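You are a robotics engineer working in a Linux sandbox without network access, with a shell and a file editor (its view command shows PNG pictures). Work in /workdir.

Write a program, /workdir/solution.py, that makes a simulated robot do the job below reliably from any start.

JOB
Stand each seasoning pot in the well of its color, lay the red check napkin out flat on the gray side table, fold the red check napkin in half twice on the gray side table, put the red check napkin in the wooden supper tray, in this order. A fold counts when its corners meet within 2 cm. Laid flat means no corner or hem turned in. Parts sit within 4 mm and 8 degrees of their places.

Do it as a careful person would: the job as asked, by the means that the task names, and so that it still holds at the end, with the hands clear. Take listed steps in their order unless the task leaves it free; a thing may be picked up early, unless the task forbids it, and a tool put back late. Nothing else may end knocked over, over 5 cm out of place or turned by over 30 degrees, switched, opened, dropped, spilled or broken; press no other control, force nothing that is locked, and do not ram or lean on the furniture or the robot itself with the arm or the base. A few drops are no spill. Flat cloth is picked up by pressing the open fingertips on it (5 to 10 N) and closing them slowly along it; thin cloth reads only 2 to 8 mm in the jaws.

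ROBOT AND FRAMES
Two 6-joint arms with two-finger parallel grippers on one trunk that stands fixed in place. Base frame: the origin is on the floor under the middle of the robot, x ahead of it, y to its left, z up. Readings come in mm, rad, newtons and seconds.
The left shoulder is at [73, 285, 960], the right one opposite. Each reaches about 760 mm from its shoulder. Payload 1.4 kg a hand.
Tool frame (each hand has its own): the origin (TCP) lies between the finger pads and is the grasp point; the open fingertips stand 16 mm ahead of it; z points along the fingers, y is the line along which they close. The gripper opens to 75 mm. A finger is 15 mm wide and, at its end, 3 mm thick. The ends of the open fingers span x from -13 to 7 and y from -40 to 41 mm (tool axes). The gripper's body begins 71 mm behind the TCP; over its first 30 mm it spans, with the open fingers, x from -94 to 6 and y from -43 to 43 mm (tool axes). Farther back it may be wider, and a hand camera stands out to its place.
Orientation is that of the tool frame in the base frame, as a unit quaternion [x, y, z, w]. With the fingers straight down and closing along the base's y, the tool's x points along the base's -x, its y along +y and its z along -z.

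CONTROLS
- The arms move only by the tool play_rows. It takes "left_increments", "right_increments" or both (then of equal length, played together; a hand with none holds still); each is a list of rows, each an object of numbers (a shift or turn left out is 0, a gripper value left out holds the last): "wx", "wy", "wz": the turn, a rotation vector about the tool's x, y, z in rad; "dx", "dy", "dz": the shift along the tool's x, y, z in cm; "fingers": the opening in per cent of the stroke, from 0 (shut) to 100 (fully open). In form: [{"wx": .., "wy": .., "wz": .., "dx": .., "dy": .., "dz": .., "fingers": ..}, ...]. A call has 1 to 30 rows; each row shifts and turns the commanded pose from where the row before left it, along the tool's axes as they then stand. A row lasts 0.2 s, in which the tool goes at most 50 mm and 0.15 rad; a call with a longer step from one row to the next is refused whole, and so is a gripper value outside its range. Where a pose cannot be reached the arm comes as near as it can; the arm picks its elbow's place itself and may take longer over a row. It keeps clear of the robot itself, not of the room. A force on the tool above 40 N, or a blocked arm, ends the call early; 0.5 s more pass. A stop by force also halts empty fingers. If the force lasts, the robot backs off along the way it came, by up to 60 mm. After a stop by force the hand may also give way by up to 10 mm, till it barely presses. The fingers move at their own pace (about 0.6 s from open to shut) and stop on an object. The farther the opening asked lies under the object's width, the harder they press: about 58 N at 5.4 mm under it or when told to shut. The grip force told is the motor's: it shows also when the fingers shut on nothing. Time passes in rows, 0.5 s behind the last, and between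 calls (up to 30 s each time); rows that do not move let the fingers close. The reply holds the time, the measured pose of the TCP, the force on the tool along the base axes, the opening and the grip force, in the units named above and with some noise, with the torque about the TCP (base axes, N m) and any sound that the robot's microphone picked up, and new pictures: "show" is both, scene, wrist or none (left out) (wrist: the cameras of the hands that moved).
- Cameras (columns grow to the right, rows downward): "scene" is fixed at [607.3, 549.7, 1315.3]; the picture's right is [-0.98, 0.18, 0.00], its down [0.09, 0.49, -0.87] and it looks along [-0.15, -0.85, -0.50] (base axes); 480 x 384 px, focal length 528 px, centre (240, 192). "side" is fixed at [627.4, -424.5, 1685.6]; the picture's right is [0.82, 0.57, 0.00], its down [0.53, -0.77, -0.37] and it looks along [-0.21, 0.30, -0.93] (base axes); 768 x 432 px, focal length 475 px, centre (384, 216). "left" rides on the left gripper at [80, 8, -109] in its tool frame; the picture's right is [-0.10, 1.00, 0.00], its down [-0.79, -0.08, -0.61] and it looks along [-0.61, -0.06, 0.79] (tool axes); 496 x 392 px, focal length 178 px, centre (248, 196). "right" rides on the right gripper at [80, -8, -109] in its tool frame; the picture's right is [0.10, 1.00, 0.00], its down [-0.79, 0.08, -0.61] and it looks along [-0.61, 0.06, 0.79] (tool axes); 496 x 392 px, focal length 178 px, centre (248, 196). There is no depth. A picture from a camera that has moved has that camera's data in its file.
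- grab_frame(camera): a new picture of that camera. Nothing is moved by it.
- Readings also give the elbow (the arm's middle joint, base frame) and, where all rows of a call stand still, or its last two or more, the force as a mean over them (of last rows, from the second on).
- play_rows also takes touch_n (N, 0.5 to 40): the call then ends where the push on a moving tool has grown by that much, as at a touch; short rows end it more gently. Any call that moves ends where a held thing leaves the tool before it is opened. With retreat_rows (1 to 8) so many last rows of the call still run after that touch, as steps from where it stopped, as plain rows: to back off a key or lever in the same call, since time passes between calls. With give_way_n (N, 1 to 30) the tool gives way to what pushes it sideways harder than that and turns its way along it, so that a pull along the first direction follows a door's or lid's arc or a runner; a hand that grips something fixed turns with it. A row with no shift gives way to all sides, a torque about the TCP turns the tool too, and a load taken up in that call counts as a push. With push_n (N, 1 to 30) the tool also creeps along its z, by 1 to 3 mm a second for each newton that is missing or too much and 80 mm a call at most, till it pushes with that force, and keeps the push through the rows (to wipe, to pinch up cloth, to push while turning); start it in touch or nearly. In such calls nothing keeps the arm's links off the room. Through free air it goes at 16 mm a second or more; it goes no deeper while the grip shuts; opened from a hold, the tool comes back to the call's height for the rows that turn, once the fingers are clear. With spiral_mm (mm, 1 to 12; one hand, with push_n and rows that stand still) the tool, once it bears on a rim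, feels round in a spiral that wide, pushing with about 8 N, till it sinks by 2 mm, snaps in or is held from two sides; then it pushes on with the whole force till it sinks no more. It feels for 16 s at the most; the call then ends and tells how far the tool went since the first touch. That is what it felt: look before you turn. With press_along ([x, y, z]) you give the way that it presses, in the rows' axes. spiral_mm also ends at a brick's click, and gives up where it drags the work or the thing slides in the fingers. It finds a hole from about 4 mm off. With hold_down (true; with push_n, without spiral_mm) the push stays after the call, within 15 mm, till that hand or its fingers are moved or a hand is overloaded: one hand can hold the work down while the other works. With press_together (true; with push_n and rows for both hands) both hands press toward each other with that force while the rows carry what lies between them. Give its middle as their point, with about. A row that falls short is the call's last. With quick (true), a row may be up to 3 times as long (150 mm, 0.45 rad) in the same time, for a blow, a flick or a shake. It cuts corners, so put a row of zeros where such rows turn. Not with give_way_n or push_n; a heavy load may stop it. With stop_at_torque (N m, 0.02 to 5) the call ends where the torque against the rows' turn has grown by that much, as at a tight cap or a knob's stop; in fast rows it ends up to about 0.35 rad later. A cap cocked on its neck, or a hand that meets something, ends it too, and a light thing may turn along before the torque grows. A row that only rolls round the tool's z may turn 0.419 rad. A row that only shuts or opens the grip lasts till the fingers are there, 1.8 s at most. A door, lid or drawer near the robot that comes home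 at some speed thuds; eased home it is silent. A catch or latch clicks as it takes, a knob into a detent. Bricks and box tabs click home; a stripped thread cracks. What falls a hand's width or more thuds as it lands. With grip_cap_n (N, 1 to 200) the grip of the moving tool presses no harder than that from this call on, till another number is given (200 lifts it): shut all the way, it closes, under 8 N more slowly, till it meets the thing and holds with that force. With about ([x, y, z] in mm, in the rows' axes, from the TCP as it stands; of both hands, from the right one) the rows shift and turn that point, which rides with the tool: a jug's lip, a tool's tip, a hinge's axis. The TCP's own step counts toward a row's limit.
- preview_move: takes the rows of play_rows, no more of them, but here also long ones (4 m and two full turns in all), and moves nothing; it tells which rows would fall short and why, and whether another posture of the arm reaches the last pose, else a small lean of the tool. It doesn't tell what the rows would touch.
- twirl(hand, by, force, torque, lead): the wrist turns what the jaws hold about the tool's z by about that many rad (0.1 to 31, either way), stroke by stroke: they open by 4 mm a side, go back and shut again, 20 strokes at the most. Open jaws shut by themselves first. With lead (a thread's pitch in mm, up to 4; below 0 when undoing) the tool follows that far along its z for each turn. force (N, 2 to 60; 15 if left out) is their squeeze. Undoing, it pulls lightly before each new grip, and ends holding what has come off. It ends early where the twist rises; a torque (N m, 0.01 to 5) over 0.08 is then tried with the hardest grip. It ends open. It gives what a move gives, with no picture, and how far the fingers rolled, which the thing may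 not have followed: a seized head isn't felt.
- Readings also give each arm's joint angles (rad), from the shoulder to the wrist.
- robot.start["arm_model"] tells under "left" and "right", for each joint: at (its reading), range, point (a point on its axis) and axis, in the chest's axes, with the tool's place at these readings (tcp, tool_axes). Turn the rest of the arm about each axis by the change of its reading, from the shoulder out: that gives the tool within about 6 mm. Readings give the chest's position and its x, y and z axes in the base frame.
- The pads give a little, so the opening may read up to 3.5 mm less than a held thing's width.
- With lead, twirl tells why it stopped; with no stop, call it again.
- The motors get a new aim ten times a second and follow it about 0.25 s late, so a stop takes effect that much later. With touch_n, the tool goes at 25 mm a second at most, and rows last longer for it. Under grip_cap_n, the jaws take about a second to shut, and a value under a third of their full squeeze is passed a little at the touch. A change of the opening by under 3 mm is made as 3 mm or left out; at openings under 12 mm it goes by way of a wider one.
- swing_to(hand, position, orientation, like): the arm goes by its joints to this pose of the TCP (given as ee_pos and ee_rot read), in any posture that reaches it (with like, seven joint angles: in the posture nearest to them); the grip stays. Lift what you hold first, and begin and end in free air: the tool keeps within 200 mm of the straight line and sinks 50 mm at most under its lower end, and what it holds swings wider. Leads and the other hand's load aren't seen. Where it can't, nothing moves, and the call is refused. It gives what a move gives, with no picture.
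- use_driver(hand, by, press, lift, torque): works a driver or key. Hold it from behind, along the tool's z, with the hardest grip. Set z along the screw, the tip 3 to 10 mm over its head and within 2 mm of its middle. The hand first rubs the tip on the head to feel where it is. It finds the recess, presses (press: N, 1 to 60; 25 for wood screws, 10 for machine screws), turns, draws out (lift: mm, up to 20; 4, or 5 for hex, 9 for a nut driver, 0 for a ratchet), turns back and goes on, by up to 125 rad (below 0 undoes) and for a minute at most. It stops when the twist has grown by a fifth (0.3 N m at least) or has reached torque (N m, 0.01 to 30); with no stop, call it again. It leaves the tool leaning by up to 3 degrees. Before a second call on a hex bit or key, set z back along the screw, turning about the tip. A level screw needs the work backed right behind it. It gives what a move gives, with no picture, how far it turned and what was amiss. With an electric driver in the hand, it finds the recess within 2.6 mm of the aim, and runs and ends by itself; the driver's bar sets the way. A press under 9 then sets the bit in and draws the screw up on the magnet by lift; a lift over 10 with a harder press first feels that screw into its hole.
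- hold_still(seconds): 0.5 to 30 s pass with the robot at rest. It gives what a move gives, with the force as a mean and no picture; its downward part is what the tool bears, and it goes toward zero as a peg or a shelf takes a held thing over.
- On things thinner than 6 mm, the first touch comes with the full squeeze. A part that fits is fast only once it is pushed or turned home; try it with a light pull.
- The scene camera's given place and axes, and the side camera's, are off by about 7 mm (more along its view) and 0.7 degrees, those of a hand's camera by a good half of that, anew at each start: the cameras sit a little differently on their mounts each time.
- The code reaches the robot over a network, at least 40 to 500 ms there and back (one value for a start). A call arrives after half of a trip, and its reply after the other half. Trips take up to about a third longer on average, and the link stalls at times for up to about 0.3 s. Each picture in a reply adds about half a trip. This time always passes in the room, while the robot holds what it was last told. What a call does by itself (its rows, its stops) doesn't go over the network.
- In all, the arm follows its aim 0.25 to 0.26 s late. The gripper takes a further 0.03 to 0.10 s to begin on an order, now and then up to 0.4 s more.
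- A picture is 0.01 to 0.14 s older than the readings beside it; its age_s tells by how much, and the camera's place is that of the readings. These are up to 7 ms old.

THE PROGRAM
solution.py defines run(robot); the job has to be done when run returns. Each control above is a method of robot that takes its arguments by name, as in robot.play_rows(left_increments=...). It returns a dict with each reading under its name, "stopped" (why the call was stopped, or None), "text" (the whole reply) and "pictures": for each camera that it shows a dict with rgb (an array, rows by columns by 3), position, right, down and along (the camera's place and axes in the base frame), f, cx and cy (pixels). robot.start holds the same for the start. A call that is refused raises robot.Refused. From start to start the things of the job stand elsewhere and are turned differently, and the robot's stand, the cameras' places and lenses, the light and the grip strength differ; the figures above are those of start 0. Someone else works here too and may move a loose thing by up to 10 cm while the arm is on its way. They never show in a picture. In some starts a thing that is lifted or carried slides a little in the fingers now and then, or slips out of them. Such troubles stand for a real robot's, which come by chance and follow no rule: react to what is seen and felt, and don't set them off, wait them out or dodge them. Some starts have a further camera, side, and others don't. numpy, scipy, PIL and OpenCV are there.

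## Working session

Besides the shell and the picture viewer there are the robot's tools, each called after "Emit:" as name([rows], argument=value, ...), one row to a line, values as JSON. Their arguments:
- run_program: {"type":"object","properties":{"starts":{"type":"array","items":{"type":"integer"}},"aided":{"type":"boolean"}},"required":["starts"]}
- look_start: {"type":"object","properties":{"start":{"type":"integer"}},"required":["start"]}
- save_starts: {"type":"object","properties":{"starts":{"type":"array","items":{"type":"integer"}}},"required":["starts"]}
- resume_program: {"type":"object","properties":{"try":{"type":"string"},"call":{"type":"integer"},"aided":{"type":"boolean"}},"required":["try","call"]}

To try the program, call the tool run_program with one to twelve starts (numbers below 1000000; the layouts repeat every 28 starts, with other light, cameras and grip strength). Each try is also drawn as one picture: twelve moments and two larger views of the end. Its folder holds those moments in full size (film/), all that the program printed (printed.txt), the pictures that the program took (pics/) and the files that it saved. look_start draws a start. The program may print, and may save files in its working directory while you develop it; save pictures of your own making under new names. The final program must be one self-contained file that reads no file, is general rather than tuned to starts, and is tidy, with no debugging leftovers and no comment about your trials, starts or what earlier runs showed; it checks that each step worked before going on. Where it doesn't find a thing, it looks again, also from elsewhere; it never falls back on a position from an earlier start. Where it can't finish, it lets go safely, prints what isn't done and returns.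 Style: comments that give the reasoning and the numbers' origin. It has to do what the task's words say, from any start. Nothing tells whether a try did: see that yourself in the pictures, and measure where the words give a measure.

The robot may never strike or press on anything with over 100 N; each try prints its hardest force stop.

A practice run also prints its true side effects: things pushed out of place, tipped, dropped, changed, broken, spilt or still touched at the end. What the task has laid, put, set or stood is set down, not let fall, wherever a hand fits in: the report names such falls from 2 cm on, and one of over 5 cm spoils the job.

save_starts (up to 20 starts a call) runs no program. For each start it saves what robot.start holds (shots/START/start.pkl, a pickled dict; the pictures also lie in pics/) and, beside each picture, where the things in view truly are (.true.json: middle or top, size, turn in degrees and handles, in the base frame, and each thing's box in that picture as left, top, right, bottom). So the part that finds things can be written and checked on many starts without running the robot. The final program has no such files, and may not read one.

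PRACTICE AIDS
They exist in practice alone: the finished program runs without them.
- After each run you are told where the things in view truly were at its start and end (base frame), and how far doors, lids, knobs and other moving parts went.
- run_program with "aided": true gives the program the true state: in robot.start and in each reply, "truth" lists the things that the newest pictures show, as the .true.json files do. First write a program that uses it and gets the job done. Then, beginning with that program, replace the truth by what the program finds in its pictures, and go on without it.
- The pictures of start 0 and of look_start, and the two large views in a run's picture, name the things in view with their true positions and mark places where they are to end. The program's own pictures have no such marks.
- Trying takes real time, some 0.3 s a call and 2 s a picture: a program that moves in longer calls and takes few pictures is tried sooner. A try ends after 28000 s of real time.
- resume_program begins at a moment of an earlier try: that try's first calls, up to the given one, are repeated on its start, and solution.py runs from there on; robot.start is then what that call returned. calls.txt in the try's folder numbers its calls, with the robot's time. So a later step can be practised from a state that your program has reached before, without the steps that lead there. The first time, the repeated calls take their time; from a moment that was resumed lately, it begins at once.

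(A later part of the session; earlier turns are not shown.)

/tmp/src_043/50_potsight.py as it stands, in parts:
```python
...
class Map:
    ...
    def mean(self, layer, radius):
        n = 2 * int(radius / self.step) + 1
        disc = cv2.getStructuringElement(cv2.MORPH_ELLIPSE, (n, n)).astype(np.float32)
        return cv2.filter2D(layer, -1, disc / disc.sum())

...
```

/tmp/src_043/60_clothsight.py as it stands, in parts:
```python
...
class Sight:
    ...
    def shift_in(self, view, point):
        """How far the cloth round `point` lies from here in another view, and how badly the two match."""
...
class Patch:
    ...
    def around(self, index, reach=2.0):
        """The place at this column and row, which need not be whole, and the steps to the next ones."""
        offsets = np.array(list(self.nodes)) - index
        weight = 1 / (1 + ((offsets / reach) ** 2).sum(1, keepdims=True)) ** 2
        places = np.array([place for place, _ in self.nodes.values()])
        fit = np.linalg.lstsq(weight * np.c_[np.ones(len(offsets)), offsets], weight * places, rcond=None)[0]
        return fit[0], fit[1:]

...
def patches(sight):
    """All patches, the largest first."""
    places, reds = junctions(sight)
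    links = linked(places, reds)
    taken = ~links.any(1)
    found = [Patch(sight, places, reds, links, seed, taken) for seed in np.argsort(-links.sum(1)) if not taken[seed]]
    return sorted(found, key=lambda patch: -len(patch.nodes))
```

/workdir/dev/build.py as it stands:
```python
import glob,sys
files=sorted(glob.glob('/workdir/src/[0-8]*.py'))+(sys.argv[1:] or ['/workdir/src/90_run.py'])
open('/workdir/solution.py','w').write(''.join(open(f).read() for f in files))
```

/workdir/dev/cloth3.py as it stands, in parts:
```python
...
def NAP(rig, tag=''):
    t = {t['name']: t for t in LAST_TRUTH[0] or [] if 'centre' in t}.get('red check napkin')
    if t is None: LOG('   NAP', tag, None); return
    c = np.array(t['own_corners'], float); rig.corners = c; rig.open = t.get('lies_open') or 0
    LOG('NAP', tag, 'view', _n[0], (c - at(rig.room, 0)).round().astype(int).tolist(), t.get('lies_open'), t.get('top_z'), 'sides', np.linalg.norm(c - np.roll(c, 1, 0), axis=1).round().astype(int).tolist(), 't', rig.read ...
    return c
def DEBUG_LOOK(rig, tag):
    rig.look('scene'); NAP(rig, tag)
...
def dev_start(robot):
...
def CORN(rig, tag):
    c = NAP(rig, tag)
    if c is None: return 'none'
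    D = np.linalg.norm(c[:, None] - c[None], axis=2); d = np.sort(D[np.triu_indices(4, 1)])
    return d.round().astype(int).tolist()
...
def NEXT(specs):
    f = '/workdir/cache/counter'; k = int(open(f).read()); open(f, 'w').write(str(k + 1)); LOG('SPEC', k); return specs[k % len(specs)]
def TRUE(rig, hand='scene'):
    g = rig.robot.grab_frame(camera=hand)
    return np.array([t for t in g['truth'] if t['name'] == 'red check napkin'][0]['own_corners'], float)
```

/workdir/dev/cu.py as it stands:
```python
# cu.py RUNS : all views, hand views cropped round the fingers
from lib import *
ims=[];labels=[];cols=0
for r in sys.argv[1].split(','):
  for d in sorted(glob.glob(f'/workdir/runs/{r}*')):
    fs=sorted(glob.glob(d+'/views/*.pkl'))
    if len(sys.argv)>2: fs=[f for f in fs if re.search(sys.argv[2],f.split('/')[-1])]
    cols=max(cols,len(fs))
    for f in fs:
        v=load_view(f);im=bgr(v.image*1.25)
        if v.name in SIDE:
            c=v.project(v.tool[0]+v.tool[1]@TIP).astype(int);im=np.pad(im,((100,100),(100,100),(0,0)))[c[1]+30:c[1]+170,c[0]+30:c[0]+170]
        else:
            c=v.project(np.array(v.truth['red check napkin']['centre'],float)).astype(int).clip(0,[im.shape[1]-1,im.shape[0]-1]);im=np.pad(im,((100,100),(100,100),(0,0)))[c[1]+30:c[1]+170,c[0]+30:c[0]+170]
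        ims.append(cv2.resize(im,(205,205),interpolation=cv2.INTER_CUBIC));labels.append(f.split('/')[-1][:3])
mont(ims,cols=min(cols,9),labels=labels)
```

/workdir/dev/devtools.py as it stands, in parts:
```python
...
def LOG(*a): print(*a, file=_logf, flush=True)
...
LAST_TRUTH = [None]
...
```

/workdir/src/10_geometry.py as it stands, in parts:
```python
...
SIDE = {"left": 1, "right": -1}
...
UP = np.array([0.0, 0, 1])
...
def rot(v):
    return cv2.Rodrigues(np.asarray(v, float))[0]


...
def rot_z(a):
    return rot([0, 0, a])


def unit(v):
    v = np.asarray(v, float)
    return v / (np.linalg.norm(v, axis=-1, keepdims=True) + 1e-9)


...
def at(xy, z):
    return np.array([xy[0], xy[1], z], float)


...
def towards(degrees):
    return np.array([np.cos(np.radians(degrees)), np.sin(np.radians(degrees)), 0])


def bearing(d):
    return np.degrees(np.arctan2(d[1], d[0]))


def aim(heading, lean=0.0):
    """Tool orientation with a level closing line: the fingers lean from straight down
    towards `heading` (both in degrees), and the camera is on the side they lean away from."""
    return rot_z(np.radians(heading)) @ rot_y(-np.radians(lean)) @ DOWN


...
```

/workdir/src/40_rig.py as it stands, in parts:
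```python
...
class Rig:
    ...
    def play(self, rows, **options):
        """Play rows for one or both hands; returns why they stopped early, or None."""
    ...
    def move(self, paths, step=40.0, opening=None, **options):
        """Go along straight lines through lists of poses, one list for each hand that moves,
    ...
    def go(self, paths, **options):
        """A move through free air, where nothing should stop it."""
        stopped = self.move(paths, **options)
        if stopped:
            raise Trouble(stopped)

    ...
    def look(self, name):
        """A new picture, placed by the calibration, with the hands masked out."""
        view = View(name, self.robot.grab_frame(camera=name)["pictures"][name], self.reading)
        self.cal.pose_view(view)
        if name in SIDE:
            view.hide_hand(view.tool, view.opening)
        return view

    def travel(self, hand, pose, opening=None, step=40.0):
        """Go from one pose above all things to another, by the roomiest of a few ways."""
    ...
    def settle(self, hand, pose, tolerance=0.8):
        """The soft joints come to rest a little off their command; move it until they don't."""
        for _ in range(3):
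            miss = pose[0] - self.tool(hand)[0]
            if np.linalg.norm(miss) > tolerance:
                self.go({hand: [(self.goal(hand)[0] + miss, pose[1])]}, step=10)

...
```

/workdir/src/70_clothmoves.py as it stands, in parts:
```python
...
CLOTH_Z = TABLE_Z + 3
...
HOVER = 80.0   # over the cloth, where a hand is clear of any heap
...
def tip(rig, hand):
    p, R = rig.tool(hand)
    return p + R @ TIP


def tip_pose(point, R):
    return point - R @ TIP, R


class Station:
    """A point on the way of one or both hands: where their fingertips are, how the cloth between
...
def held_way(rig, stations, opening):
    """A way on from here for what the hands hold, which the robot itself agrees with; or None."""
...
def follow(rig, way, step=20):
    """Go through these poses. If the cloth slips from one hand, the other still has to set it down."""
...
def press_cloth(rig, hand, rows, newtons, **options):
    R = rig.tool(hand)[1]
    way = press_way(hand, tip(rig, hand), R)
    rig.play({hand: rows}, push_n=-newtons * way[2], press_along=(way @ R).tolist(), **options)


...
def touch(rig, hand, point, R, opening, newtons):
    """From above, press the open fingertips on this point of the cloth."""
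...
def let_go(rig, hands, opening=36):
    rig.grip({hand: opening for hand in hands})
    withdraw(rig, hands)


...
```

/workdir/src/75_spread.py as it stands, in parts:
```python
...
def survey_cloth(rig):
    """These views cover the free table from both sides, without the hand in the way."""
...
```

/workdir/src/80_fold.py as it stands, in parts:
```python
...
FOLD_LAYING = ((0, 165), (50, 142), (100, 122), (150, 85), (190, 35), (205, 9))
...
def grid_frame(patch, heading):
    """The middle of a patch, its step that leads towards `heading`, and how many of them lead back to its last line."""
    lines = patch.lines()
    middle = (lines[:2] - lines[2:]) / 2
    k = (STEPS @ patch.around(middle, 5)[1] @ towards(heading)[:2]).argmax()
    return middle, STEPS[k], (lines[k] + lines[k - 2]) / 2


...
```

```bash
cd /workdir; for d in $(ls -d runs/* | tail -2); do echo $d; cut -c1-150 $d/log.txt | grep -v 'NAP end'; done; cd dev; python3 cu.py 055,056
```

```text
runs/055_start14
CLOTH
SPEC 0
   pressed right [-85.8 450.9] (0, 12) [ 0.   0.3 -2.3] tilts [0.3 0.3 0.1] [-0.15, 0.04, -0.03]
   pressed w 42.0 [[0.0, 0.0, -1.0], [0.0, 0.0, 0.0]] [ 0.   0.3 -2.3]
   18 w 18.6 [[-1.0, -4.0, 2.0], [-7.0, -7.0, -1.0]] [ 1.3 -7.8 -2.8]
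   0 w 1.8 [[-1.0, -13.0, 4.0], [-6.0, -16.0, 0.0]] [  3.5 -10.   -2.1]
   lift w 1.8 [[-5.0, -32.0, 41.0], [-10.0, -36.0, 36.0]] [ -3.9 -17.8  36.4]
NAP mid view 5 [[-73, 172, 741], [-77, 180, 742], [-73, 317, 863], [-86, 319, 856]] 0.33 868.0 sides [187, 9, 183, 15] t 423.8 real 39 call 0
NAP low view 6 [[-73, 172, 741], [-77, 175, 742], [-76, 198, 760], [-89, 203, 755]] 0.27 774.0 sides [38, 5, 29, 15] t 427.4 real 49 call 0
NAP laid view 9 [[-73, 172, 741], [-77, 175, 742], [-76, 195, 754], [-85, 208, 758]] 0.27 774.0 sides [42, 5, 23, 16] t 430.7 real 57 call 0
runs/056_start14
CLOTH
SPEC 1
   pressed right [-99.9 448. ] (-1, 12) [ 0.3  0.1 -3. ] tilts [0.4 0.2] [-0.27, 0.12, -0.05]
   pressed w 48.0 [[0.0, 0.0, -3.0], [0.0, 0.0, 0.0]] [ 0.3  0.1 -3. ]
   24 w 21.6 [[0.0, -4.0, 5.0], [1.0, -6.0, 1.0]] [ 1.5 -8.4 -2.8]
   0 w 6.0 [[1.0, -17.0, 3.0], [1.0, -20.0, 0.0]] [  2.2 -14.1  -2.5]
   lift w 2.7 [[0.0, -38.0, 41.0], [2.0, -43.0, 38.0]] [ -1.3 -18.3  37.3]
NAP mid view 5 [[-72, 175, 741], [-77, 183, 742], [-70, 320, 862], [-78, 320, 855]] 0.31 873.0 sides [185, 9, 182, 11] t 423.8 real 37 call 0
NAP low view 6 [[-72, 175, 741], [-78, 181, 742], [-73, 207, 758], [-81, 211, 752]] 0.25 770.0 sides [39, 9, 31, 11] t 427.4 real 46 call 0
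NAP laid view 9 [[-72, 175, 741], [-79, 176, 742], [-68, 196, 759], [-77, 205, 754]] 0.25 765.0 sides [33, 7, 28, 14] t 430.6 real 55 call 0
```

View /workdir/v.png

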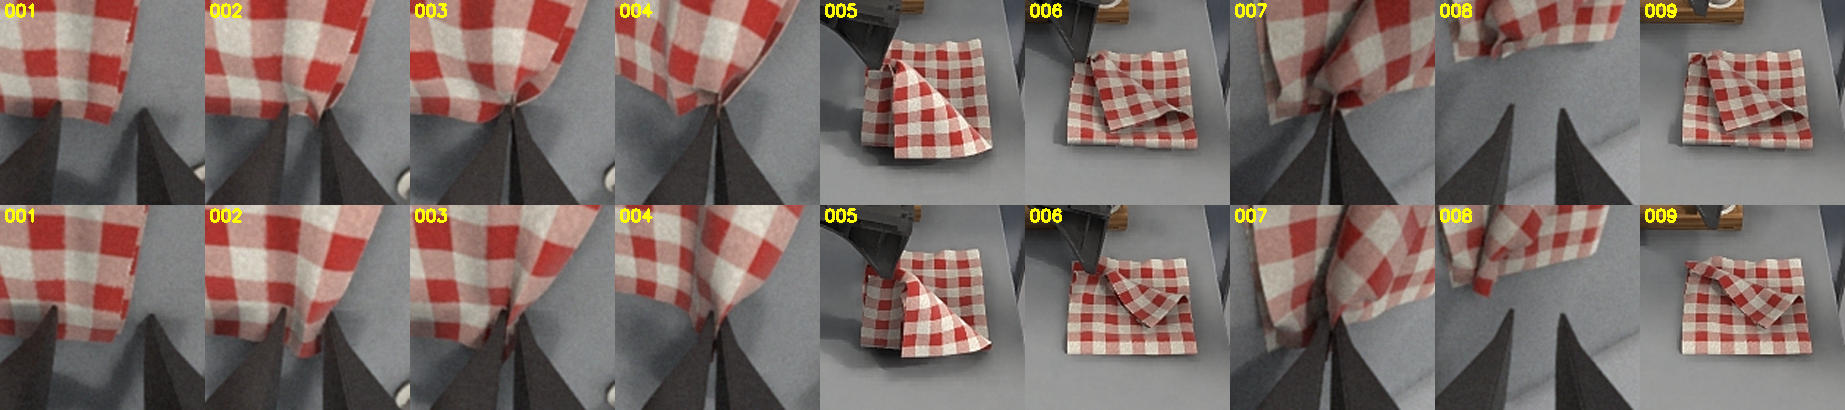

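```bash
cd /workdir; for d in runs/04[123]_start*; do grep -E "^NAP op" $d/log.txt | awk -v d=$d '{print d, $0}' | grep -E "\] (0\.9[6-9]|1\.0) " | cut -c6-190; done; cat runs/047_start14/log.txt | cut -c1-170 | head -20
```

```text
042_start1 NAP op4 view 61 [[-209, 166, 742], [65, 207, 741], [66, 477, 741], [-226, 453, 741]] 0.98 750.0 sides [288, 277, 270, 293] t 473.8 real 651 call 0
042_start14 NAP op2 view 49 [[-234, 177, 741], [48, 201, 741], [61, 465, 747], [-229, 468, 744]] 0.97 760.0 sides [291, 283, 264, 290] t 313.1 real 408 call 0
042_start22 NAP op5 view 67 [[-231, 168, 741], [59, 167, 741], [54, 421, 741], [-232, 462, 742]] 0.96 759.0 sides [294, 290, 254, 289] t 523.7 real 687 call 0
042_start24 NAP op3 view 55 [[-211, 153, 741], [75, 174, 741], [53, 460, 741], [-226, 447, 741]] 0.96 754.0 sides [294, 287, 287, 279] t 425.8 real 609 call 0
042_start25 NAP op2 view 49 [[-218, 459, 741], [-228, 169, 741], [63, 162, 741], [77, 442, 744]] 0.97 751.0 sides [296, 290, 291, 280] t 306.7 real 415 call 0
CLOTH
   pressed left [-81.5 438.2] (-91, 12) [-0.2 -0.3 -4.9] tilts [-0.1] [0.01, -0.22, 0.01]
left h-90 l12 o44 N6 tilt +0.0: near 25 far -12 hand 0.6 off -5.8 w 1.8
   pressed left [-125.6  443.4] (-92, 12) [-1.2 -0.8 -4.1] tilts [-2.  -0.3 -0.2] [0.03, 0.21, 0.0]
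left h-90 l12 o44 N6 tilt +2.0: near 9 far -9 hand 0.7 off 0.9 w 2.1
   pressed left [-26.9 443. ] (-90, 20) [ 0.3  1.1 -4.7] tilts [ 2.1  0.3  0.3 -0. ] [-0.01, -0.16, 0.01]
left h-90 l20 o44 N6 tilt -2.0: near 0 far -22 hand 4.7 off 15.8 w 0.0
   pressed left [-108.   440.9] (-91, 12) [ 1.1  0.7 -4.8] tilts [0.6 0.1] [-0.01, -0.02, 0.05]
left h-90 l12 o32 N6 tilt +0.0: near 7 far -14 hand 1.3 off 5.0 w 1.8
   pressed left [-58.7 442.3] (-90, 12) [-0.5 -0.4 -5.4] tilts [0.2] [0.06, 0.15, -0.01]
left h-90 l12 o44 N10 tilt +0.0: near 2 far -20 hand 1.3 off 10.3 w 1.8
   pressed left [-154.5  445.2] (-89, 12) [-0.6  0.2 -4.5] tilts [-0.1] [0.01, -0.22, -0.02]
left h-90 l12 o58 N6 tilt +0.0: near 25 far 0 hand 1.9 off -10.5 w 2.4
   pressed right [-95.  229.7] (92, 12) [ 0.8  0.3 -3.8] tilts [-0.] [0.0, -0.12, 0.0]
right h90 l12 o44 N6 tilt -0.0: near 22 far -19 hand 2.6 off 1.4 w 2.1
   pressed right [-152.1  219.4] (93, 12) [ 0.1 -0.  -3.5] tilts [-1.6 -0.2] [-0.01, -0.15, 0.0]
right h90 l12 o44 N6 tilt -2.0: near 19 far -24 hand 4.6 off 7.1 w 1.8
   pressed right [-61.7 220.4] (96, 20) [ 0.3 -0.4 -3.1] tilts [2.  0.3 0.1] [-0.06, 0.3, 0.0]
right h90 l20 o44 N6 tilt +2.0: near -2 far -10 hand -1.9 off 4.3 w 2.1
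   pressed right [-138.3  215.8] (97, 12) [-0.2 -0.2 -4. ] tilts [ 0.3 -0.1] [0.02, -0.1, 0.0]
```

```bash
cd /workdir; echo 0 > cache/counter; cat >> dev/cloth3.py <<'E'
def edge_pinch(rig, hand, edge, inw, R, d, newtons):
    opening = d + 14
    p = edge + (d - opening / 2) * inw
    rig.travel(hand, tip_pose(p + 50 * UP, R), opening=opening)
    touch(rig, hand, p, R, opening, newtons)
    s = np.sign(R[:, 1] @ inw); n = 4
    press_cloth(rig, hand, [{"fingers": f / .75, 'dy': s * opening / n / 20} for f in np.linspace(opening, 0, n + 1)[1:]], newtons)
    p = at(tip(rig, hand), CLOTH_Z); rig.move({hand: [tip_pose(p + 8 * UP, R)]}, step=10)
    LOG('   edge', hand, rig.opening(hand), p - edge); rig.look(hand)
    return p
E
cat > dev/e27.py <<'E'
CAL_RUN = '042'
def run(robot):
    rig = dev_start(robot)
    d, shift, lean = NEXT([(28, -5, 50)])
    sight = survey_cloth(rig); NAP(rig, 'flat')
    patch = sight.patches[0]; middle, left, _ = grid_frame(patch, 90)
    edges = {hand: at(patch.around(middle + SIDE[hand] * 10 * left)[0], CLOTH_Z) for hand in SIDE}
    line = unit(edges['left'] - edges['right']); out = np.cross(line, UP); h = bearing(out)
    tips = {}
    for hand in SIDE:
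        R = aim(h, 20)
        rig.travel(hand, tip_pose(edges[hand] + HOVER * UP, R), opening=42)
        s, m = sight.shift_in(rig.look(hand), edges[hand]); LOG('   close', s, m); edges[hand] += s
    for hand in SIDE:
        tips[hand] = edge_pinch(rig, hand, edges[hand] + shift * out, -SIDE[hand] * line, aim(h, 20), d, 8)
    def poses(s, z, l, wide=4): return {hand: tip_pose(tips[hand] + wide * SIDE[hand] * line + s * out + z * UP, aim(h, l)) for hand in SIDE}
    follow(rig, [poses(0, 60, 20), poses(0, 170, 20)], step=15); DEBUG_LOOK(rig, 'hang')
    follow(rig, [poses(75 - s, z, 20 + (lean - 20) * min(i / 3, 1)) for i, (s, z) in enumerate(FOLD_LAYING)], step=15); DEBUG_LOOK(rig, 'low')
    let_go(rig, SIDE, 24); survey_cloth(rig); print(CORN(rig, 'fold1'))
E
python3 dev/build.py dev/devtools.py dev/cloth3.py dev/e27.py
```

```text
(no output)
```

Emit:
resume_program(try="042_start25", call=217, aided=true)

```text
start 25: the program crashed; ended at 353 s after 40 calls; force stops 0; side effects: check napkin is still touched; picture: runs/057_start25/film.png
truly, at the start (base frame, mm): white seasoning pot middle [426.0, -249.0, 768.0], turned 69.0 degrees; black seasoning pot middle [496.0, -282.0, 768.0], turned 70.0 degrees; red seasoning pot middle [380.0, -528.0, 768.0], turned 55.0 degrees; green seasoning pot middle [381.0, -435.0, 768.0], turned 83.0 degrees; red check napkin middle [549.0, -175.0, 759.0], its own corners [[499.0, -199.0, 746.0], [566.0, -252.0, 741.0], [621.0, -195.0, 741.0], [548.0, -50.0, 741.0]], 23% lying open; gray side table top [535.0, -35.0, 740.0], turned -90.0 degrees; wooden supper tray top [607.0, -480.0, 745.0], turned -90.0 degrees; piston ring middle [470.0, 70.0, 744.0], turned -90.0 degrees; hand wheel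 middle [397.0, 185.0, 747.0], turned -90.0 degrees; piston middle [475.0, 155.0, 757.0], turned -90.0 degrees; roll of ground lamb middle [560.0, 67.0, 777.0], turned -90.0 degrees; small ceramic coaster middle [560.0, 67.0, 743.0], turned 0.0 degrees; stuffer barrel middle [560.0, 149.0, 782.0], turned -90.0 degrees; stuffing nozzle middle [400.0, 282.0, 750.0], turned 0.0 degrees; wooden supper tray middle [580.0, -480.0, 752.0], turned -90.0 degrees; stuffer base middle [523.0, 285.0, 820.0], turned -90.0 degrees
truly, at the end (base frame, mm): white seasoning pot middle [470.0, -398.0, 774.0], turned 114.0 degrees; black seasoning pot middle [470.0, -452.0, 774.0], turned 115.0 degrees; red seasoning pot middle [469.0, -508.0, 774.0], turned 55.0 degrees; green seasoning pot middle [470.0, -560.0, 774.0], turned 97.0 degrees; red check napkin middle [504.0, -179.0, 742.0], its own corners [[368.0, -27.0, 741.0], [364.0, -318.0, 741.0], [642.0, -329.0, 741.0], [651.0, -35.0, 743.0]], 92% lying open; gray side table top [535.0, -35.0, 740.0], turned -90.0 degrees; wooden supper tray top [607.0, -480.0, 745.0], turned -90.0 degrees; piston ring middle [470.0, 70.0, 744.0], turned -90.0 degrees; roll of ground lamb middle [560.0, 67.0, 777.0], turned -90.0 degrees; small ceramic coaster middle [560.0, 67.0, 743.0], turned 0.0 degrees; wooden supper tray middle [580.0, -480.0, 752.0], turned -90.0 degrees; piston middle [475.0, 155.0, 757.0], turned -90.0 degrees; stuffer barrel middle [560.0, 149.0, 782.0], turned -90.0 degrees; hand wheel middle [397.0, 185.0, 747.0], turned -90.0 degrees; stuffer base middle [523.0, 285.0, 820.0], turned -90.0 degrees; stuffing nozzle middle [400.0, 282.0, 750.0], turned 0.0 degrees
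Traceback (most recent call last):
  File "solution.py", line 1962, in run
    follow(rig, [poses(0, 60, 20), poses(0, 170, 20)], step=15); DEBUG_LOOK(rig, 'hang')
    ~~~~~~^^^^^^^^^^^^^^^^^^^^^^^^^^^^^^^^^^^^^^^^^^^^^^^^^^^^^
  File "solution.py", line 1401, in follow
    stopped = rig.move(paths(way), step=step)
  File "solution.py", line 634, in move
    rows[hand] = increments([self.command[hand]] + [self.told(hand, pose) for pose in fine])
                                                    ~~~~~~~~~^^^^^^^^^^^^
  File "solution.py", line 605, in told
    raise Trouble(f"the {hand} hand does not reach {pose[0].round()}")
<run_path>.Trouble: the left hand does not reach [505. -62. 930.]
```

```bash
cd /workdir; for d in $(ls -d runs/* | tail -1); do echo $d; cut -c1-150 $d/log.txt | grep -v 'NAP end'; done; cd dev; python3 seq.py 057; mv ../v.png ../v1.png; python3 cu.py 057 '00[5-9]|010'; python3 -c "
import cv2,numpy as np
a,b=cv2.imread('../v1.png'),cv2.imread('../v.png');w=max(a.shape[1],b.shape[1]);cv2.imwrite('../v.png',np.vstack([np.pad(x,((0,0),(0,w-x.shape[1]),(0,0))) for x in (a,b)]))"
```

```text
runs/057_start25
CLOTH
SPEC 0
NAP flat view 4 [[-218, 459, 741], [-228, 169, 741], [63, 162, 741], [77, 442, 744]] 0.97 751.0 sides [296, 290, 291, 280] t 323.2 real 15 call 0
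   close [ -9.5 -13.    0. ] 0.0630525568124511
   close [ 0.5 -4.5  0. ] 0.019360237770664552
   pressed left [-81.4 436.5] (-3, 21) [ 0.8 -2.7 -6.2] tilts [-0.4 -0.3 -0.2] [-0.17, 0.07, -0.03]
   edge left 2.3 [  4.2 -26.9   0. ]
   pressed right [-84.6 168.1] (-2, 20) [-1.1  1.5 -3. ] tilts [0.3 0.3 0.1] [0.28, 0.07, 0.03]
   edge right 2.3 [ 2.5 22.9  0. ]
```

View /workdir/v.png

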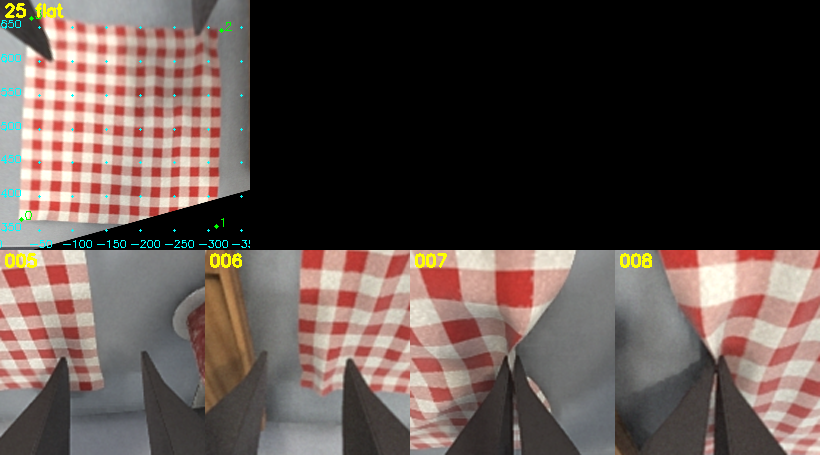

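```bash
cd /workdir; sed -i 's|poses(0, 60, 20), poses(0, 170, 20)|poses(0, 60, 35), poses(0, 170, 50)|; s|poses(75 - s, z, 20 + (lean - 20) \* min(i / 3, 1))|poses(70 - s, z, lean)|; s|(28, -5, 50)|(28, -5, 55)|' dev/e27.py; python3 dev/build.py dev/devtools.py dev/cloth3.py dev/e27.py
cat > dev/show.sh <<'E'
#!/bin/bash
# show.sh N [regex for close-ups]: logs and pictures of the last N runs
cd /workdir; rs=$(ls -d runs/* | tail -$1 | xargs -n1 basename | paste -sd,)
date; for d in ${rs//,/ }; do echo $d; cut -c1-${W:-150} runs/$d/log.txt | grep -v -E "^(CLOTH|NAP end)" | grep -E "${G:-.}"; done
cd dev; python3 seq.py $rs "${S:-.}"
if [ -n "$2" ]; then mv ../v.png ../v1.png; python3 cu.py $rs "$2"; python3 -c "
import cv2,numpy as np
a,b=cv2.imread('../v1.png'),cv2.imread('../v.png');w=max(a.shape[1],b.shape[1]);cv2.imwrite('../v.png',np.vstack([np.pad(x,((0,0),(0,w-x.shape[1]),(0,0))) for x in (a,b)]))"; fi
E
chmod +x dev/show.sh
```

```text
(no output)
```

Emit:
resume_program(try="042_start25", call=217, aided=true)

```text
start 25: the program ran to its end; ended at 380 s after 57 calls; force stops 0; side effects: none; picture: runs/058_start25/film.png
truly, at the start (base frame, mm): white seasoning pot middle [426.0, -249.0, 768.0], turned 69.0 degrees; black seasoning pot middle [496.0, -282.0, 768.0], turned 70.0 degrees; red seasoning pot middle [380.0, -528.0, 768.0], turned 55.0 degrees; green seasoning pot middle [381.0, -435.0, 768.0], turned 83.0 degrees; red check napkin middle [549.0, -175.0, 759.0], its own corners [[499.0, -199.0, 746.0], [566.0, -252.0, 741.0], [621.0, -195.0, 741.0], [548.0, -50.0, 741.0]], 23% lying open; gray side table top [535.0, -35.0, 740.0], turned -90.0 degrees; wooden supper tray top [607.0, -480.0, 745.0], turned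 -90.0 degrees; piston ring middle [470.0, 70.0, 744.0], turned -90.0 degrees; hand wheel middle [397.0, 185.0, 747.0], turned -90.0 degrees; piston middle [475.0, 155.0, 757.0], turned -90.0 degrees; roll of ground lamb middle [560.0, 67.0, 777.0], turned -90.0 degrees; small ceramic coaster middle [560.0, 67.0, 743.0], turned 0.0 degrees; stuffer barrel middle [560.0, 149.0, 782.0], turned -90.0 degrees; stuffing nozzle middle [400.0, 282.0, 750.0], turned 0.0 degrees; wooden supper tray middle [580.0, -480.0, 752.0], turned -90.0 degrees; stuffer base middle [523.0, 285.0, 820.0], turned -90.0 degrees
truly, at the end (base frame, mm): white seasoning pot middle [470.0, -398.0, 774.0], turned 114.0 degrees; black seasoning pot middle [470.0, -452.0, 774.0], turned 115.0 degrees; red seasoning pot middle [469.0, -508.0, 774.0], turned 55.0 degrees; green seasoning pot middle [470.0, -560.0, 774.0], turned 97.0 degrees; red check napkin middle [410.0, -171.0, 744.0], its own corners [[430.0, -28.0, 741.0], [427.0, -315.0, 741.0], [512.0, -315.0, 741.0], [506.0, -23.0, 741.0]], 57% lying open; gray side table top [535.0, -35.0, 740.0], turned -90.0 degrees; wooden supper tray top [607.0, -480.0, 745.0], turned -90.0 degrees; spindle middle [405.0, 390.0, 784.0], turned 0.0 degrees; stuffing nozzle middle [400.0, 282.0, 750.0], turned 0.0 degrees; spindle holder middle [405.0, 390.0, 755.0], turned -90.0 degrees; brass nut middle [383.0, 457.0, 747.0], turned 0.0 degrees; hand wheel middle [397.0, 185.0, 747.0], turned -90.0 degrees; stuffer base middle [523.0, 285.0, 820.0], turned -90.0 degrees; piston middle [475.0, 155.0, 757.0], turned -90.0 degrees; crossbar middle [493.0, 460.0, 746.0], turned -90.0 degrees; stuffer barrel middle [560.0, 149.0, 782.0], turned -90.0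 degrees
[76, 85, 287, 292, 298, 302]
```

```bash
/workdir/dev/show.sh 1
```

```text
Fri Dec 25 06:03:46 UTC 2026
058_start25
SPEC 1
NAP flat view 4 [[-218, 459, 741], [-228, 169, 741], [63, 162, 741], [77, 442, 744]] 0.97 751.0 sides [296, 290, 291, 280] t 323.5 real 15 call 0
   close [ -4. -13.   0.] 0.110711666729559
   close [ 0.7 -4.3  0. ] 0.015766769619873416
   pressed left [-75.6 436.9] (-3, 21) [ 0.4 -0.3 -5.3] tilts [-0.2] [-0.13, 0.04, -0.03]
   edge left 2.3 [  3.7 -25.5   0. ]
   pressed right [-84.6 168.1] (-2, 20) [-0.7 -1.  -3.3] tilts [0.2] [0.25, 0.08, 0.06]
   edge right 1.8 [ 4.5 21.   0. ]
NAP hang view 9 [[-108, 446, 789], [-98, 170, 803], [-70, 173, 761], [-54, 456, 802]] 0.23 925.0 sides [56, 277, 51, 286] t 351.6 real 50 call 0
NAP low view 10 [[-154, 453, 743], [-157, 167, 741], [-72, 165, 741], [-87, 457, 741]] 0.55 775.0 sides [67, 286, 85, 292] t 357.6 real 60 call 0
   TEXT ["left hand out of reach, approached as far as the arm can: row 3 (row 3: the arm would meet the robot's body; short by 10.0 mm and 0.017 rad)
   TEXT ["left hand out of reach, approached as far as the arm can: row 2 (row 2: the arm would meet the robot's body; short by 32.0 mm and 0.0 rad)"]
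NAP fold1 view 14 [[-154, 454, 741], [-157, 167, 741], [-72, 167, 741], [-78, 459, 741]] 0.57 759.0 sides [76, 287, 85, 292] t 379.6 real 78 call 0
```

View /workdir/v.png

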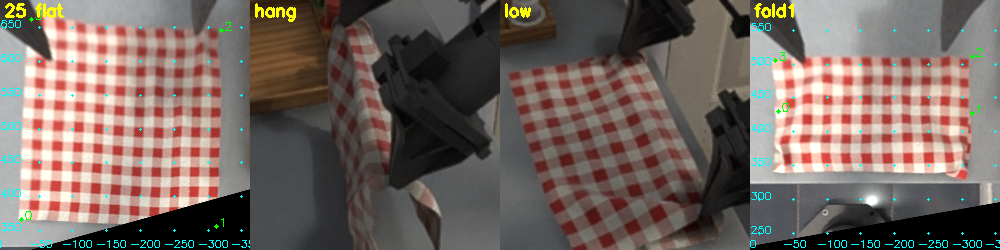

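```bash
cd /workdir; echo 0 > cache/counter; cat > dev/e28.py <<'E'
CAL_RUN = '042'
def run(robot):
    rig = dev_start(robot); hand = 'right'
    opening, half, newtons, depth, up = NEXT([(70, 30, 8, 60, 3), (60, 24, 8, 70, 3)])
    c = TRUE(rig); along = unit(at(c[1] - c[2], 0)); inw = np.cross(along, UP)
    p = at(c.mean(0), CLOTH_Z) + depth * inw + [3, 0, 0]
    R = aim(bearing(along) + 90, 12)
    rig.travel(hand, tip_pose(p + 50 * UP, R), opening=opening)
    c0 = TRUE(rig)
    def rec(tag):
        rig.look(hand); c1 = np.array([t for t in LAST_TRUTH[0] if t['name'] == 'red check napkin'][0]['own_corners'], float)
        LOG('  ', tag, 'w', rig.opening(hand), (c1 - c0) @ along, 'tip', ((tip(rig, hand) - p) @ along).round(1), round(tip(rig, hand)[2], 1))
    touch(rig, hand, p, R, opening, newtons); z = tip(rig, hand)[2]
    press_cloth(rig, hand, [{"fingers": f / .75} for f in np.linspace(opening, half, 5)[1:]], newtons); rec('half')
    q = tip_pose(at(tip(rig, hand), z + 1 + up), R)
    rig.move({hand: [q]}, step=10); rig.settle(hand, q, 1); rec('up')
    rig.play({hand: [{"fingers": f / .75} for f in np.linspace(half, 0, 4)[1:]]}); rec('shut')
    rig.move({hand: [tip_pose(p + 50 * UP, R)]}, step=10); rec('lift50')
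    rig.move({hand: [tip_pose(p + 172 * UP, R)]}, step=15); DEBUG_LOOK(rig, 'hang')
    lead = bearing(along)
    way = held_way(rig, [Station({hand: p + (s - 135) * towards(lead) + z * UP}, rot(np.radians(min(i / 3, 1) * 40) * np.cross(UP, towards(lead))) @ rot_z(np.radians(lead + 90)), 3) for i, (s, z) in enumerate(FOLD_LAYING)], 44)
    follow(rig, way, step=15); DEBUG_LOOK(rig, 'low'); let_go(rig, [hand], 16); DEBUG_LOOK(rig, 'laid'); print(CORN(rig, 'end'))
E
python3 dev/build.py dev/devtools.py dev/cloth3.py dev/e28.py
```

```text
(no output)
```

Emit:
resume_program(try="045_start14", call=251, aided=true)

```text
start 14: the program ran to its end; ended at 459 s after 29 calls; force stops 0; side effects: none; picture: runs/059_start14/film.png
truly, at the start (base frame, mm): white seasoning pot middle [334.0, -475.0, 768.0], turned -69.0 degrees; black seasoning pot middle [338.0, -347.0, 768.0], turned -173.0 degrees; red seasoning pot middle [334.0, -549.0, 768.0], turned 158.0 degrees; green seasoning pot middle [379.0, -143.0, 768.0], turned 14.0 degrees; red check napkin middle [581.0, -80.0, 759.0], its own corners [[501.0, -68.0, 741.0], [528.0, -169.0, 741.0], [662.0, -115.0, 741.0], [571.0, 34.0, 765.0]], 28% lying open; gray side table top [485.0, 15.0, 740.0], turned -90.0 degrees; wooden supper tray top [557.0, -430.0, 745.0], turned -90.0 degrees; piston ring middle [420.0, 120.0, 744.0], turned -90.0 degrees; roll of ground lamb middle [510.0, 117.0, 777.0], turned -90.0 degrees; hand wheel middle [347.0, 235.0, 747.0], turned -90.0 degrees; piston middle [425.0, 205.0, 757.0], turned -90.0 degrees; wooden supper tray middle [530.0, -430.0, 752.0], turned -90.0 degrees; small ceramic coaster middle [510.0, 117.0, 743.0], turned 0.0 degrees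; stuffer barrel middle [510.0, 199.0, 782.0], turned -90.0 degrees; stuffing nozzle middle [350.0, 332.0, 750.0], turned 0.0 degrees; stuffer base middle [473.0, 335.0, 820.0], turned -90.0 degrees
truly, at the end (base frame, mm): white seasoning pot middle [419.0, -350.0, 774.0], turned -9.0 degrees; black seasoning pot middle [420.0, -403.0, 774.0], turned -173.0 degrees; red seasoning pot middle [418.0, -458.0, 774.0], turned -127.0 degrees; green seasoning pot middle [420.0, -511.0, 774.0], turned 14.0 degrees; red check napkin middle [391.0, -131.0, 748.0], its own corners [[463.0, -83.0, 741.0], [459.0, -107.0, 741.0], [479.0, -83.0, 741.0], [457.0, -42.0, 741.0]], 28% lying open; gray side table top [485.0, 15.0, 740.0], turned -90.0 degrees; wooden supper tray top [557.0, -430.0, 745.0], turned -90.0 degrees; wooden supper tray middle [530.0, -430.0, 752.0], turned -90.0 degrees; stuffing nozzle middle [350.0, 332.0, 750.0], turned 0.0 degrees; spindle middle [355.0, 440.0, 784.0], turned 0.0 degrees; hand wheel middle [347.0, 235.0, 747.0], turned -90.0 degrees; spindle holder middle [355.0, 440.0, 755.0], turned -90.0 degrees; brass nut middle [333.0, 507.0, 747.0], turned 0.0 degrees; piston ring middle [420.0, 120.0, 744.0], turned -90.0 degrees; roll of ground lamb middle [510.0, 117.0, 777.0], turned -90.0 degrees; piston middle [425.0, 205.0, 757.0], turned -90.0 degrees
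[16, 24, 31, 41, 47, 65]
```

Emit:
resume_program(try="045_start14", call=251, aided=true)

```text
start 14: the program ran to its end; ended at 438 s after 29 calls; force stops 0; side effects: none; picture: runs/060_start14/film.png
truly, at the start (base frame, mm): white seasoning pot middle [334.0, -475.0, 768.0], turned -69.0 degrees; black seasoning pot middle [338.0, -347.0, 768.0], turned -173.0 degrees; red seasoning pot middle [334.0, -549.0, 768.0], turned 158.0 degrees; green seasoning pot middle [379.0, -143.0, 768.0], turned 14.0 degrees; red check napkin middle [581.0, -80.0, 759.0], its own corners [[501.0, -68.0, 741.0], [528.0, -169.0, 741.0], [662.0, -115.0, 741.0], [571.0, 34.0, 765.0]], 28% lying open; gray side table top [485.0, 15.0, 740.0], turned -90.0 degrees; wooden supper tray top [557.0, -430.0, 745.0], turned -90.0 degrees; piston ring middle [420.0, 120.0, 744.0], turned -90.0 degrees; roll of ground lamb middle [510.0, 117.0, 777.0], turned -90.0 degrees; hand wheel middle [347.0, 235.0, 747.0], turned -90.0 degrees; piston middle [425.0, 205.0, 757.0], turned -90.0 degrees; wooden supper tray middle [530.0, -430.0, 752.0], turned -90.0 degrees; small ceramic coaster middle [510.0, 117.0, 743.0], turned 0.0 degrees; stuffer barrel middle [510.0, 199.0, 782.0], turned -90.0 degrees; stuffing nozzle middle [350.0, 332.0, 750.0], turned 0.0 degrees; stuffer base middle [473.0, 335.0, 820.0], turned -90.0 degrees
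truly, at the end (base frame, mm): white seasoning pot middle [419.0, -350.0, 774.0], turned -9.0 degrees; black seasoning pot middle [420.0, -403.0, 774.0], turned -173.0 degrees; red seasoning pot middle [418.0, -458.0, 774.0], turned -127.0 degrees; green seasoning pot middle [420.0, -511.0, 774.0], turned 14.0 degrees; red check napkin middle [388.0, -132.0, 746.0], its own corners [[459.0, -59.0, 741.0], [454.0, -92.0, 741.0], [469.0, -75.0, 745.0], [448.0, -54.0, 742.0]], 26% lying open; gray side table top [485.0, 15.0, 740.0], turned -90.0 degrees; wooden supper tray top [557.0, -430.0, 745.0], turned -90.0 degrees; wooden supper tray middle [530.0, -430.0, 752.0], turned -90.0 degrees; stuffing nozzle middle [350.0, 332.0, 750.0], turned 0.0 degrees; spindle middle [355.0, 440.0, 784.0], turned 0.0 degrees; hand wheel middle [347.0, 235.0, 747.0], turned -90.0 degrees; spindle holder middle [355.0, 440.0, 755.0], turned -90.0 degrees; brass nut middle [333.0, 507.0, 747.0], turned 0.0 degrees; piston ring middle [420.0, 120.0, 744.0], turned -90.0 degrees; piston middle [425.0, 205.0, 757.0], turned -90.0 degrees; roll of ground lamb middle [510.0, 117.0, 777.0], turned -90.0 degrees
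[12, 19, 23, 30, 33, 38]
```

```bash
cd /workdir; dev/show.sh 2; cd dev; python3 cu.py 059,060
```

```text
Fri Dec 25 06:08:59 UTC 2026
059_start14
SPEC 0
   pressed right [-133.2  316.8] (-2, 12) [-1.   1.3 -3.7] tilts [0.5 0.4 0.1] [0.28, 0.02, 0.01]
   half w 28.2 [-22.2 -22.2  19.8  18.8] tip -2.8 739.3
   up w 31.2 [-22.2 -22.2  20.8  18.8] tip -1.8 743.1
   shut w 3.3 [-34.3 -35.3  28.6  11.7] tip -1.5 743.6
   lift50 w 3.3 [-50.4 -52.3  56.2  23.7] tip 3.1 787.4
NAP hang view 5 [[-69, 303, 795], [-77, 304, 808], [-66, 332, 803], [-80, 310, 767]] 0.09 931.0 sides [31, 15, 30, 44] t 447.4 real 70 call 0
NAP low view 6 [[-69, 351, 741], [-73, 327, 741], [-54, 351, 742], [-75, 392, 741]] 0.26 775.0 sides [41, 24, 31, 46] t 455.7 real 89 call 0
NAP laid view 7 [[-69, 351, 741], [-73, 327, 741], [-53, 351, 741], [-75, 392, 741]] 0.28 771.0 sides [41, 24, 31, 47] t 458.6 real 94 call 0
060_start14
SPEC 1
   pressed right [-143.2  317.2] (-2, 12) [-0.9  1.6 -3.7] tilts [0.5 0.3 0. ] [0.22, 0.07, 0.03]
   half w 24.0 [-15.9 -16.   14.   14. ] tip -1.8 739.2
   up w 24.0 [-15. -16.  14.  14.] tip -1.2 743.0
   shut w 2.1 [-21.6 -21.6  23.8  15. ] tip 0.4 744.6
   lift50 w 2.1 [-29.6 -30.6  47.8  35.9] tip 2.0 788.1
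NAP hang view 5 [[-85, 303, 777], [-86, 305, 798], [-68, 320, 799], [-92, 310, 778]] 0.07 936.0 sides [10, 21, 23, 33] t 426.8 real 47 call 0
NAP low view 6 [[-73, 375, 741], [-78, 342, 741], [-63, 360, 745], [-84, 380, 742]] 0.25 773.0 sides [12, 33, 24, 29] t 435.1 real 76 call 0
NAP laid view 7 [[-73, 375, 741], [-78, 342, 741], [-63, 359, 745], [-84, 380, 742]] 0.26 774.0 sides [12, 33, 23, 30] t 438.1 real 83 call 0
```

View /workdir/v.png

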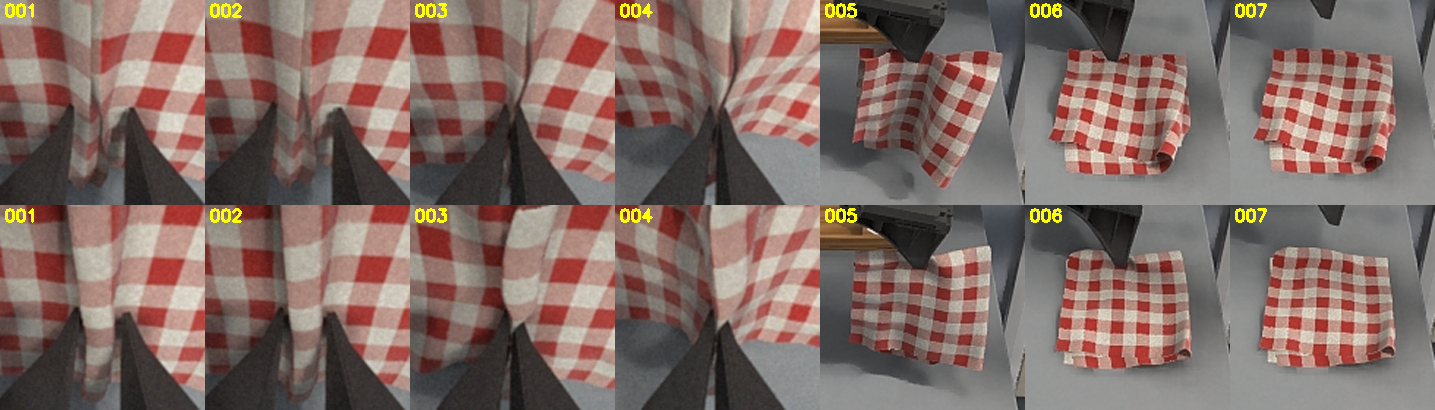

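```bash
cd /workdir; cat > dev/e29.py <<'E'
CAL_RUN = '042'
def run(robot):
    rig = dev_start(robot); hand = 'right'; R = aim(0, 15)
    for k, (newtons, d) in enumerate([(1, (8, 8)), (3, (-8, 8)), (6, (8, 8)), (0, (10, 0)), (0, (0, 10)), (2, (0, 12)), (2, (12, 0))]):
        c = TRUE(rig); d = np.array([*d, 0.])
        p = at(c[2], CLOTH_Z) + [-35, -35, 0]
        if k == 0: rig.travel(hand, tip_pose(p + 40 * UP, R), opening=0)
        rig.go({hand: [tip_pose(p + 6 * UP, R)]}, step=12); rig.settle(hand, tip_pose(p + 4 * UP, R), 1)
        press_cloth(rig, hand, [{}] * 5, newtons or 3); t0 = tip(rig, hand); c1 = TRUE(rig)
        if newtons: press_cloth(rig, hand, 4 * [dict(zip(("dx", "dy", "dz"), d @ R / 40))], newtons)
        else:
            rig.move({hand: [tip_pose(t0 + 1.0 * UP, R)]}, step=4)
            rig.move({hand: [tip_pose(t0 + d + 1.0 * UP, R)]}, step=4)
        t1 = tip(rig, hand); c2 = TRUE(rig)
        LOG('NUDGE', newtons, d[:2], 'z', t0[2].round(1), 'tip', t1 - t0, 'top', (c2 - c1)[2], 'bottom', (c2 - c1)[3], 'far', (c2 - c1)[:2, :2].ravel())
        rig.move({hand: [tip_pose(t1 + 15 * UP, R)]}, step=10)
    DEBUG_LOOK(rig, 'laid')
E
python3 dev/build.py dev/devtools.py dev/cloth3.py dev/e29.py
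```

```text
(no output)
```

Emit:
resume_program(try="045_start14", call=251, aided=true)

```text
start 14: the program crashed; ended at 410 s after 6 calls; force stops 0; side effects: check napkin is still touched; picture: runs/061_start14/film.png
truly, at the start (base frame, mm): white seasoning pot middle [334.0, -475.0, 768.0], turned -69.0 degrees; black seasoning pot middle [338.0, -347.0, 768.0], turned -173.0 degrees; red seasoning pot middle [334.0, -549.0, 768.0], turned 158.0 degrees; green seasoning pot middle [379.0, -143.0, 768.0], turned 14.0 degrees; red check napkin middle [581.0, -80.0, 759.0], its own corners [[501.0, -68.0, 741.0], [528.0, -169.0, 741.0], [662.0, -115.0, 741.0], [571.0, 34.0, 765.0]], 28% lying open; gray side table top [485.0, 15.0, 740.0], turned -90.0 degrees; wooden supper tray top [557.0, -430.0, 745.0], turned -90.0 degrees; piston ring middle [420.0, 120.0, 744.0], turned -90.0 degrees; roll of ground lamb middle [510.0, 117.0, 777.0], turned -90.0 degrees; hand wheel middle [347.0, 235.0, 747.0], turned -90.0 degrees; piston middle [425.0, 205.0, 757.0], turned -90.0 degrees; wooden supper tray middle [530.0, -430.0, 752.0], turned -90.0 degrees; small ceramic coaster middle [510.0, 117.0, 743.0], turned 0.0 degrees; stuffer barrel middle [510.0, 199.0, 782.0], turned -90.0 degrees; stuffing nozzle middle [350.0, 332.0, 750.0], turned 0.0 degrees; stuffer base middle [473.0, 335.0, 820.0], turned -90.0 degrees
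truly, at the end (base frame, mm): white seasoning pot middle [419.0, -350.0, 774.0], turned -9.0 degrees; black seasoning pot middle [420.0, -403.0, 774.0], turned -173.0 degrees; red seasoning pot middle [418.0, -458.0, 774.0], turned -127.0 degrees; green seasoning pot middle [420.0, -511.0, 774.0], turned 14.0 degrees; red check napkin middle [390.0, -120.0, 742.0], its own corners [[457.0, -266.0, 741.0], [452.0, -258.0, 742.0], [462.0, 22.0, 746.0], [453.0, 26.0, 741.0]], 49% lying open; gray side table top [485.0, 15.0, 740.0], turned -90.0 degrees; wooden supper tray top [557.0, -430.0, 745.0], turned -90.0 degrees; piston ring middle [420.0, 120.0, 744.0], turned -90.0 degrees; roll of ground lamb middle [510.0, 117.0, 777.0], turned -90.0 degrees; small ceramic coaster middle [510.0, 117.0, 743.0], turned 0.0 degrees; piston middle [425.0, 205.0, 757.0], turned -90.0 degrees; stuffer barrel middle [510.0, 199.0, 782.0], turned -90.0 degrees; hand wheel middle [347.0, 235.0, 747.0], turned -90.0 degrees; stuffing nozzle middle [350.0, 332.0, 750.0], turned 0.0 degrees; spindle middle [355.0, 440.0, 784.0], turned 0.0 degrees; spindle holder middle [355.0, 440.0, 755.0], turned -90.0 degrees
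Traceback (most recent call last):
  File "solution.py", line 1954, in run
    press_cloth(rig, hand, [{}] * 5, newtons or 3); t0 = tip(rig, hand); c1 = TRUE(rig)
    ~~~~~~~~~~~^^^^^^^^^^^^^^^^^^^^^^^^^^^^^^^^^^^
  File "solution.py", line 1419, in press_cloth
    rig.play({hand: rows}, push_n=-newtons * way[2], press_along=(way @ R).tolist(), **options)
    ~~~~~~~~^^^^^^^^^^^^^^^^^^^^^^^^^^^^^^^^^^^^^^^^^^^^^^^^^^^^^^^^^^^^^^^^^^^^^^^^^^^^^^^^^^^
  File "solution.py", line 1894, in _dev_play
    r = _play(self, rows, **o)
  File "solution.py", line 585, in play
    self.reading = self.robot.play_rows(**{hand + "_increments": r for hand, r in rows.items()}, **options)
                   ~~~~~~~~~~~~~~~~~~~~^^^^^^^^^^^^^^^^^^^^^^^^^^^^^^^^^^^^^^^^^^^^^^^^^^^^^^^^^^^^^^^^^^^^
Refused: 0.9860144524854477 is not a number from 1 to 30
```

```bash
cd /workdir; dev/show.sh 1
```

```text
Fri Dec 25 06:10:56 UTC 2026
061_start14Traceback (most recent call last):
  File "/workdir/dev/seq.py", line 23, in <module>
    mont([x[0] for x in flat],cols=cols if cols>3 else 6,labels=[x[1] for x in flat])
    ~~~~^^^^^^^^^^^^^^^^^^^^^^^^^^^^^^^^^^^^^^^^^^^^^^^^^^^^^^^^^^^^^^^^^^^^^^^^^^^^^
  File "/workdir/dev/mont.py", line 5, in mont
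    H=max(i.shape[0] for i in ims);W=max(i.shape[1] for i in ims)
ValueError: max() iterable argument is empty
```

```bash
cd /workdir; sed -i 's/\[(1, (8, 8))/[(1.1, (8, 8))/' dev/e29.py; python3 dev/build.py dev/devtools.py dev/cloth3.py dev/e29.py
```

```text
(no output)
```

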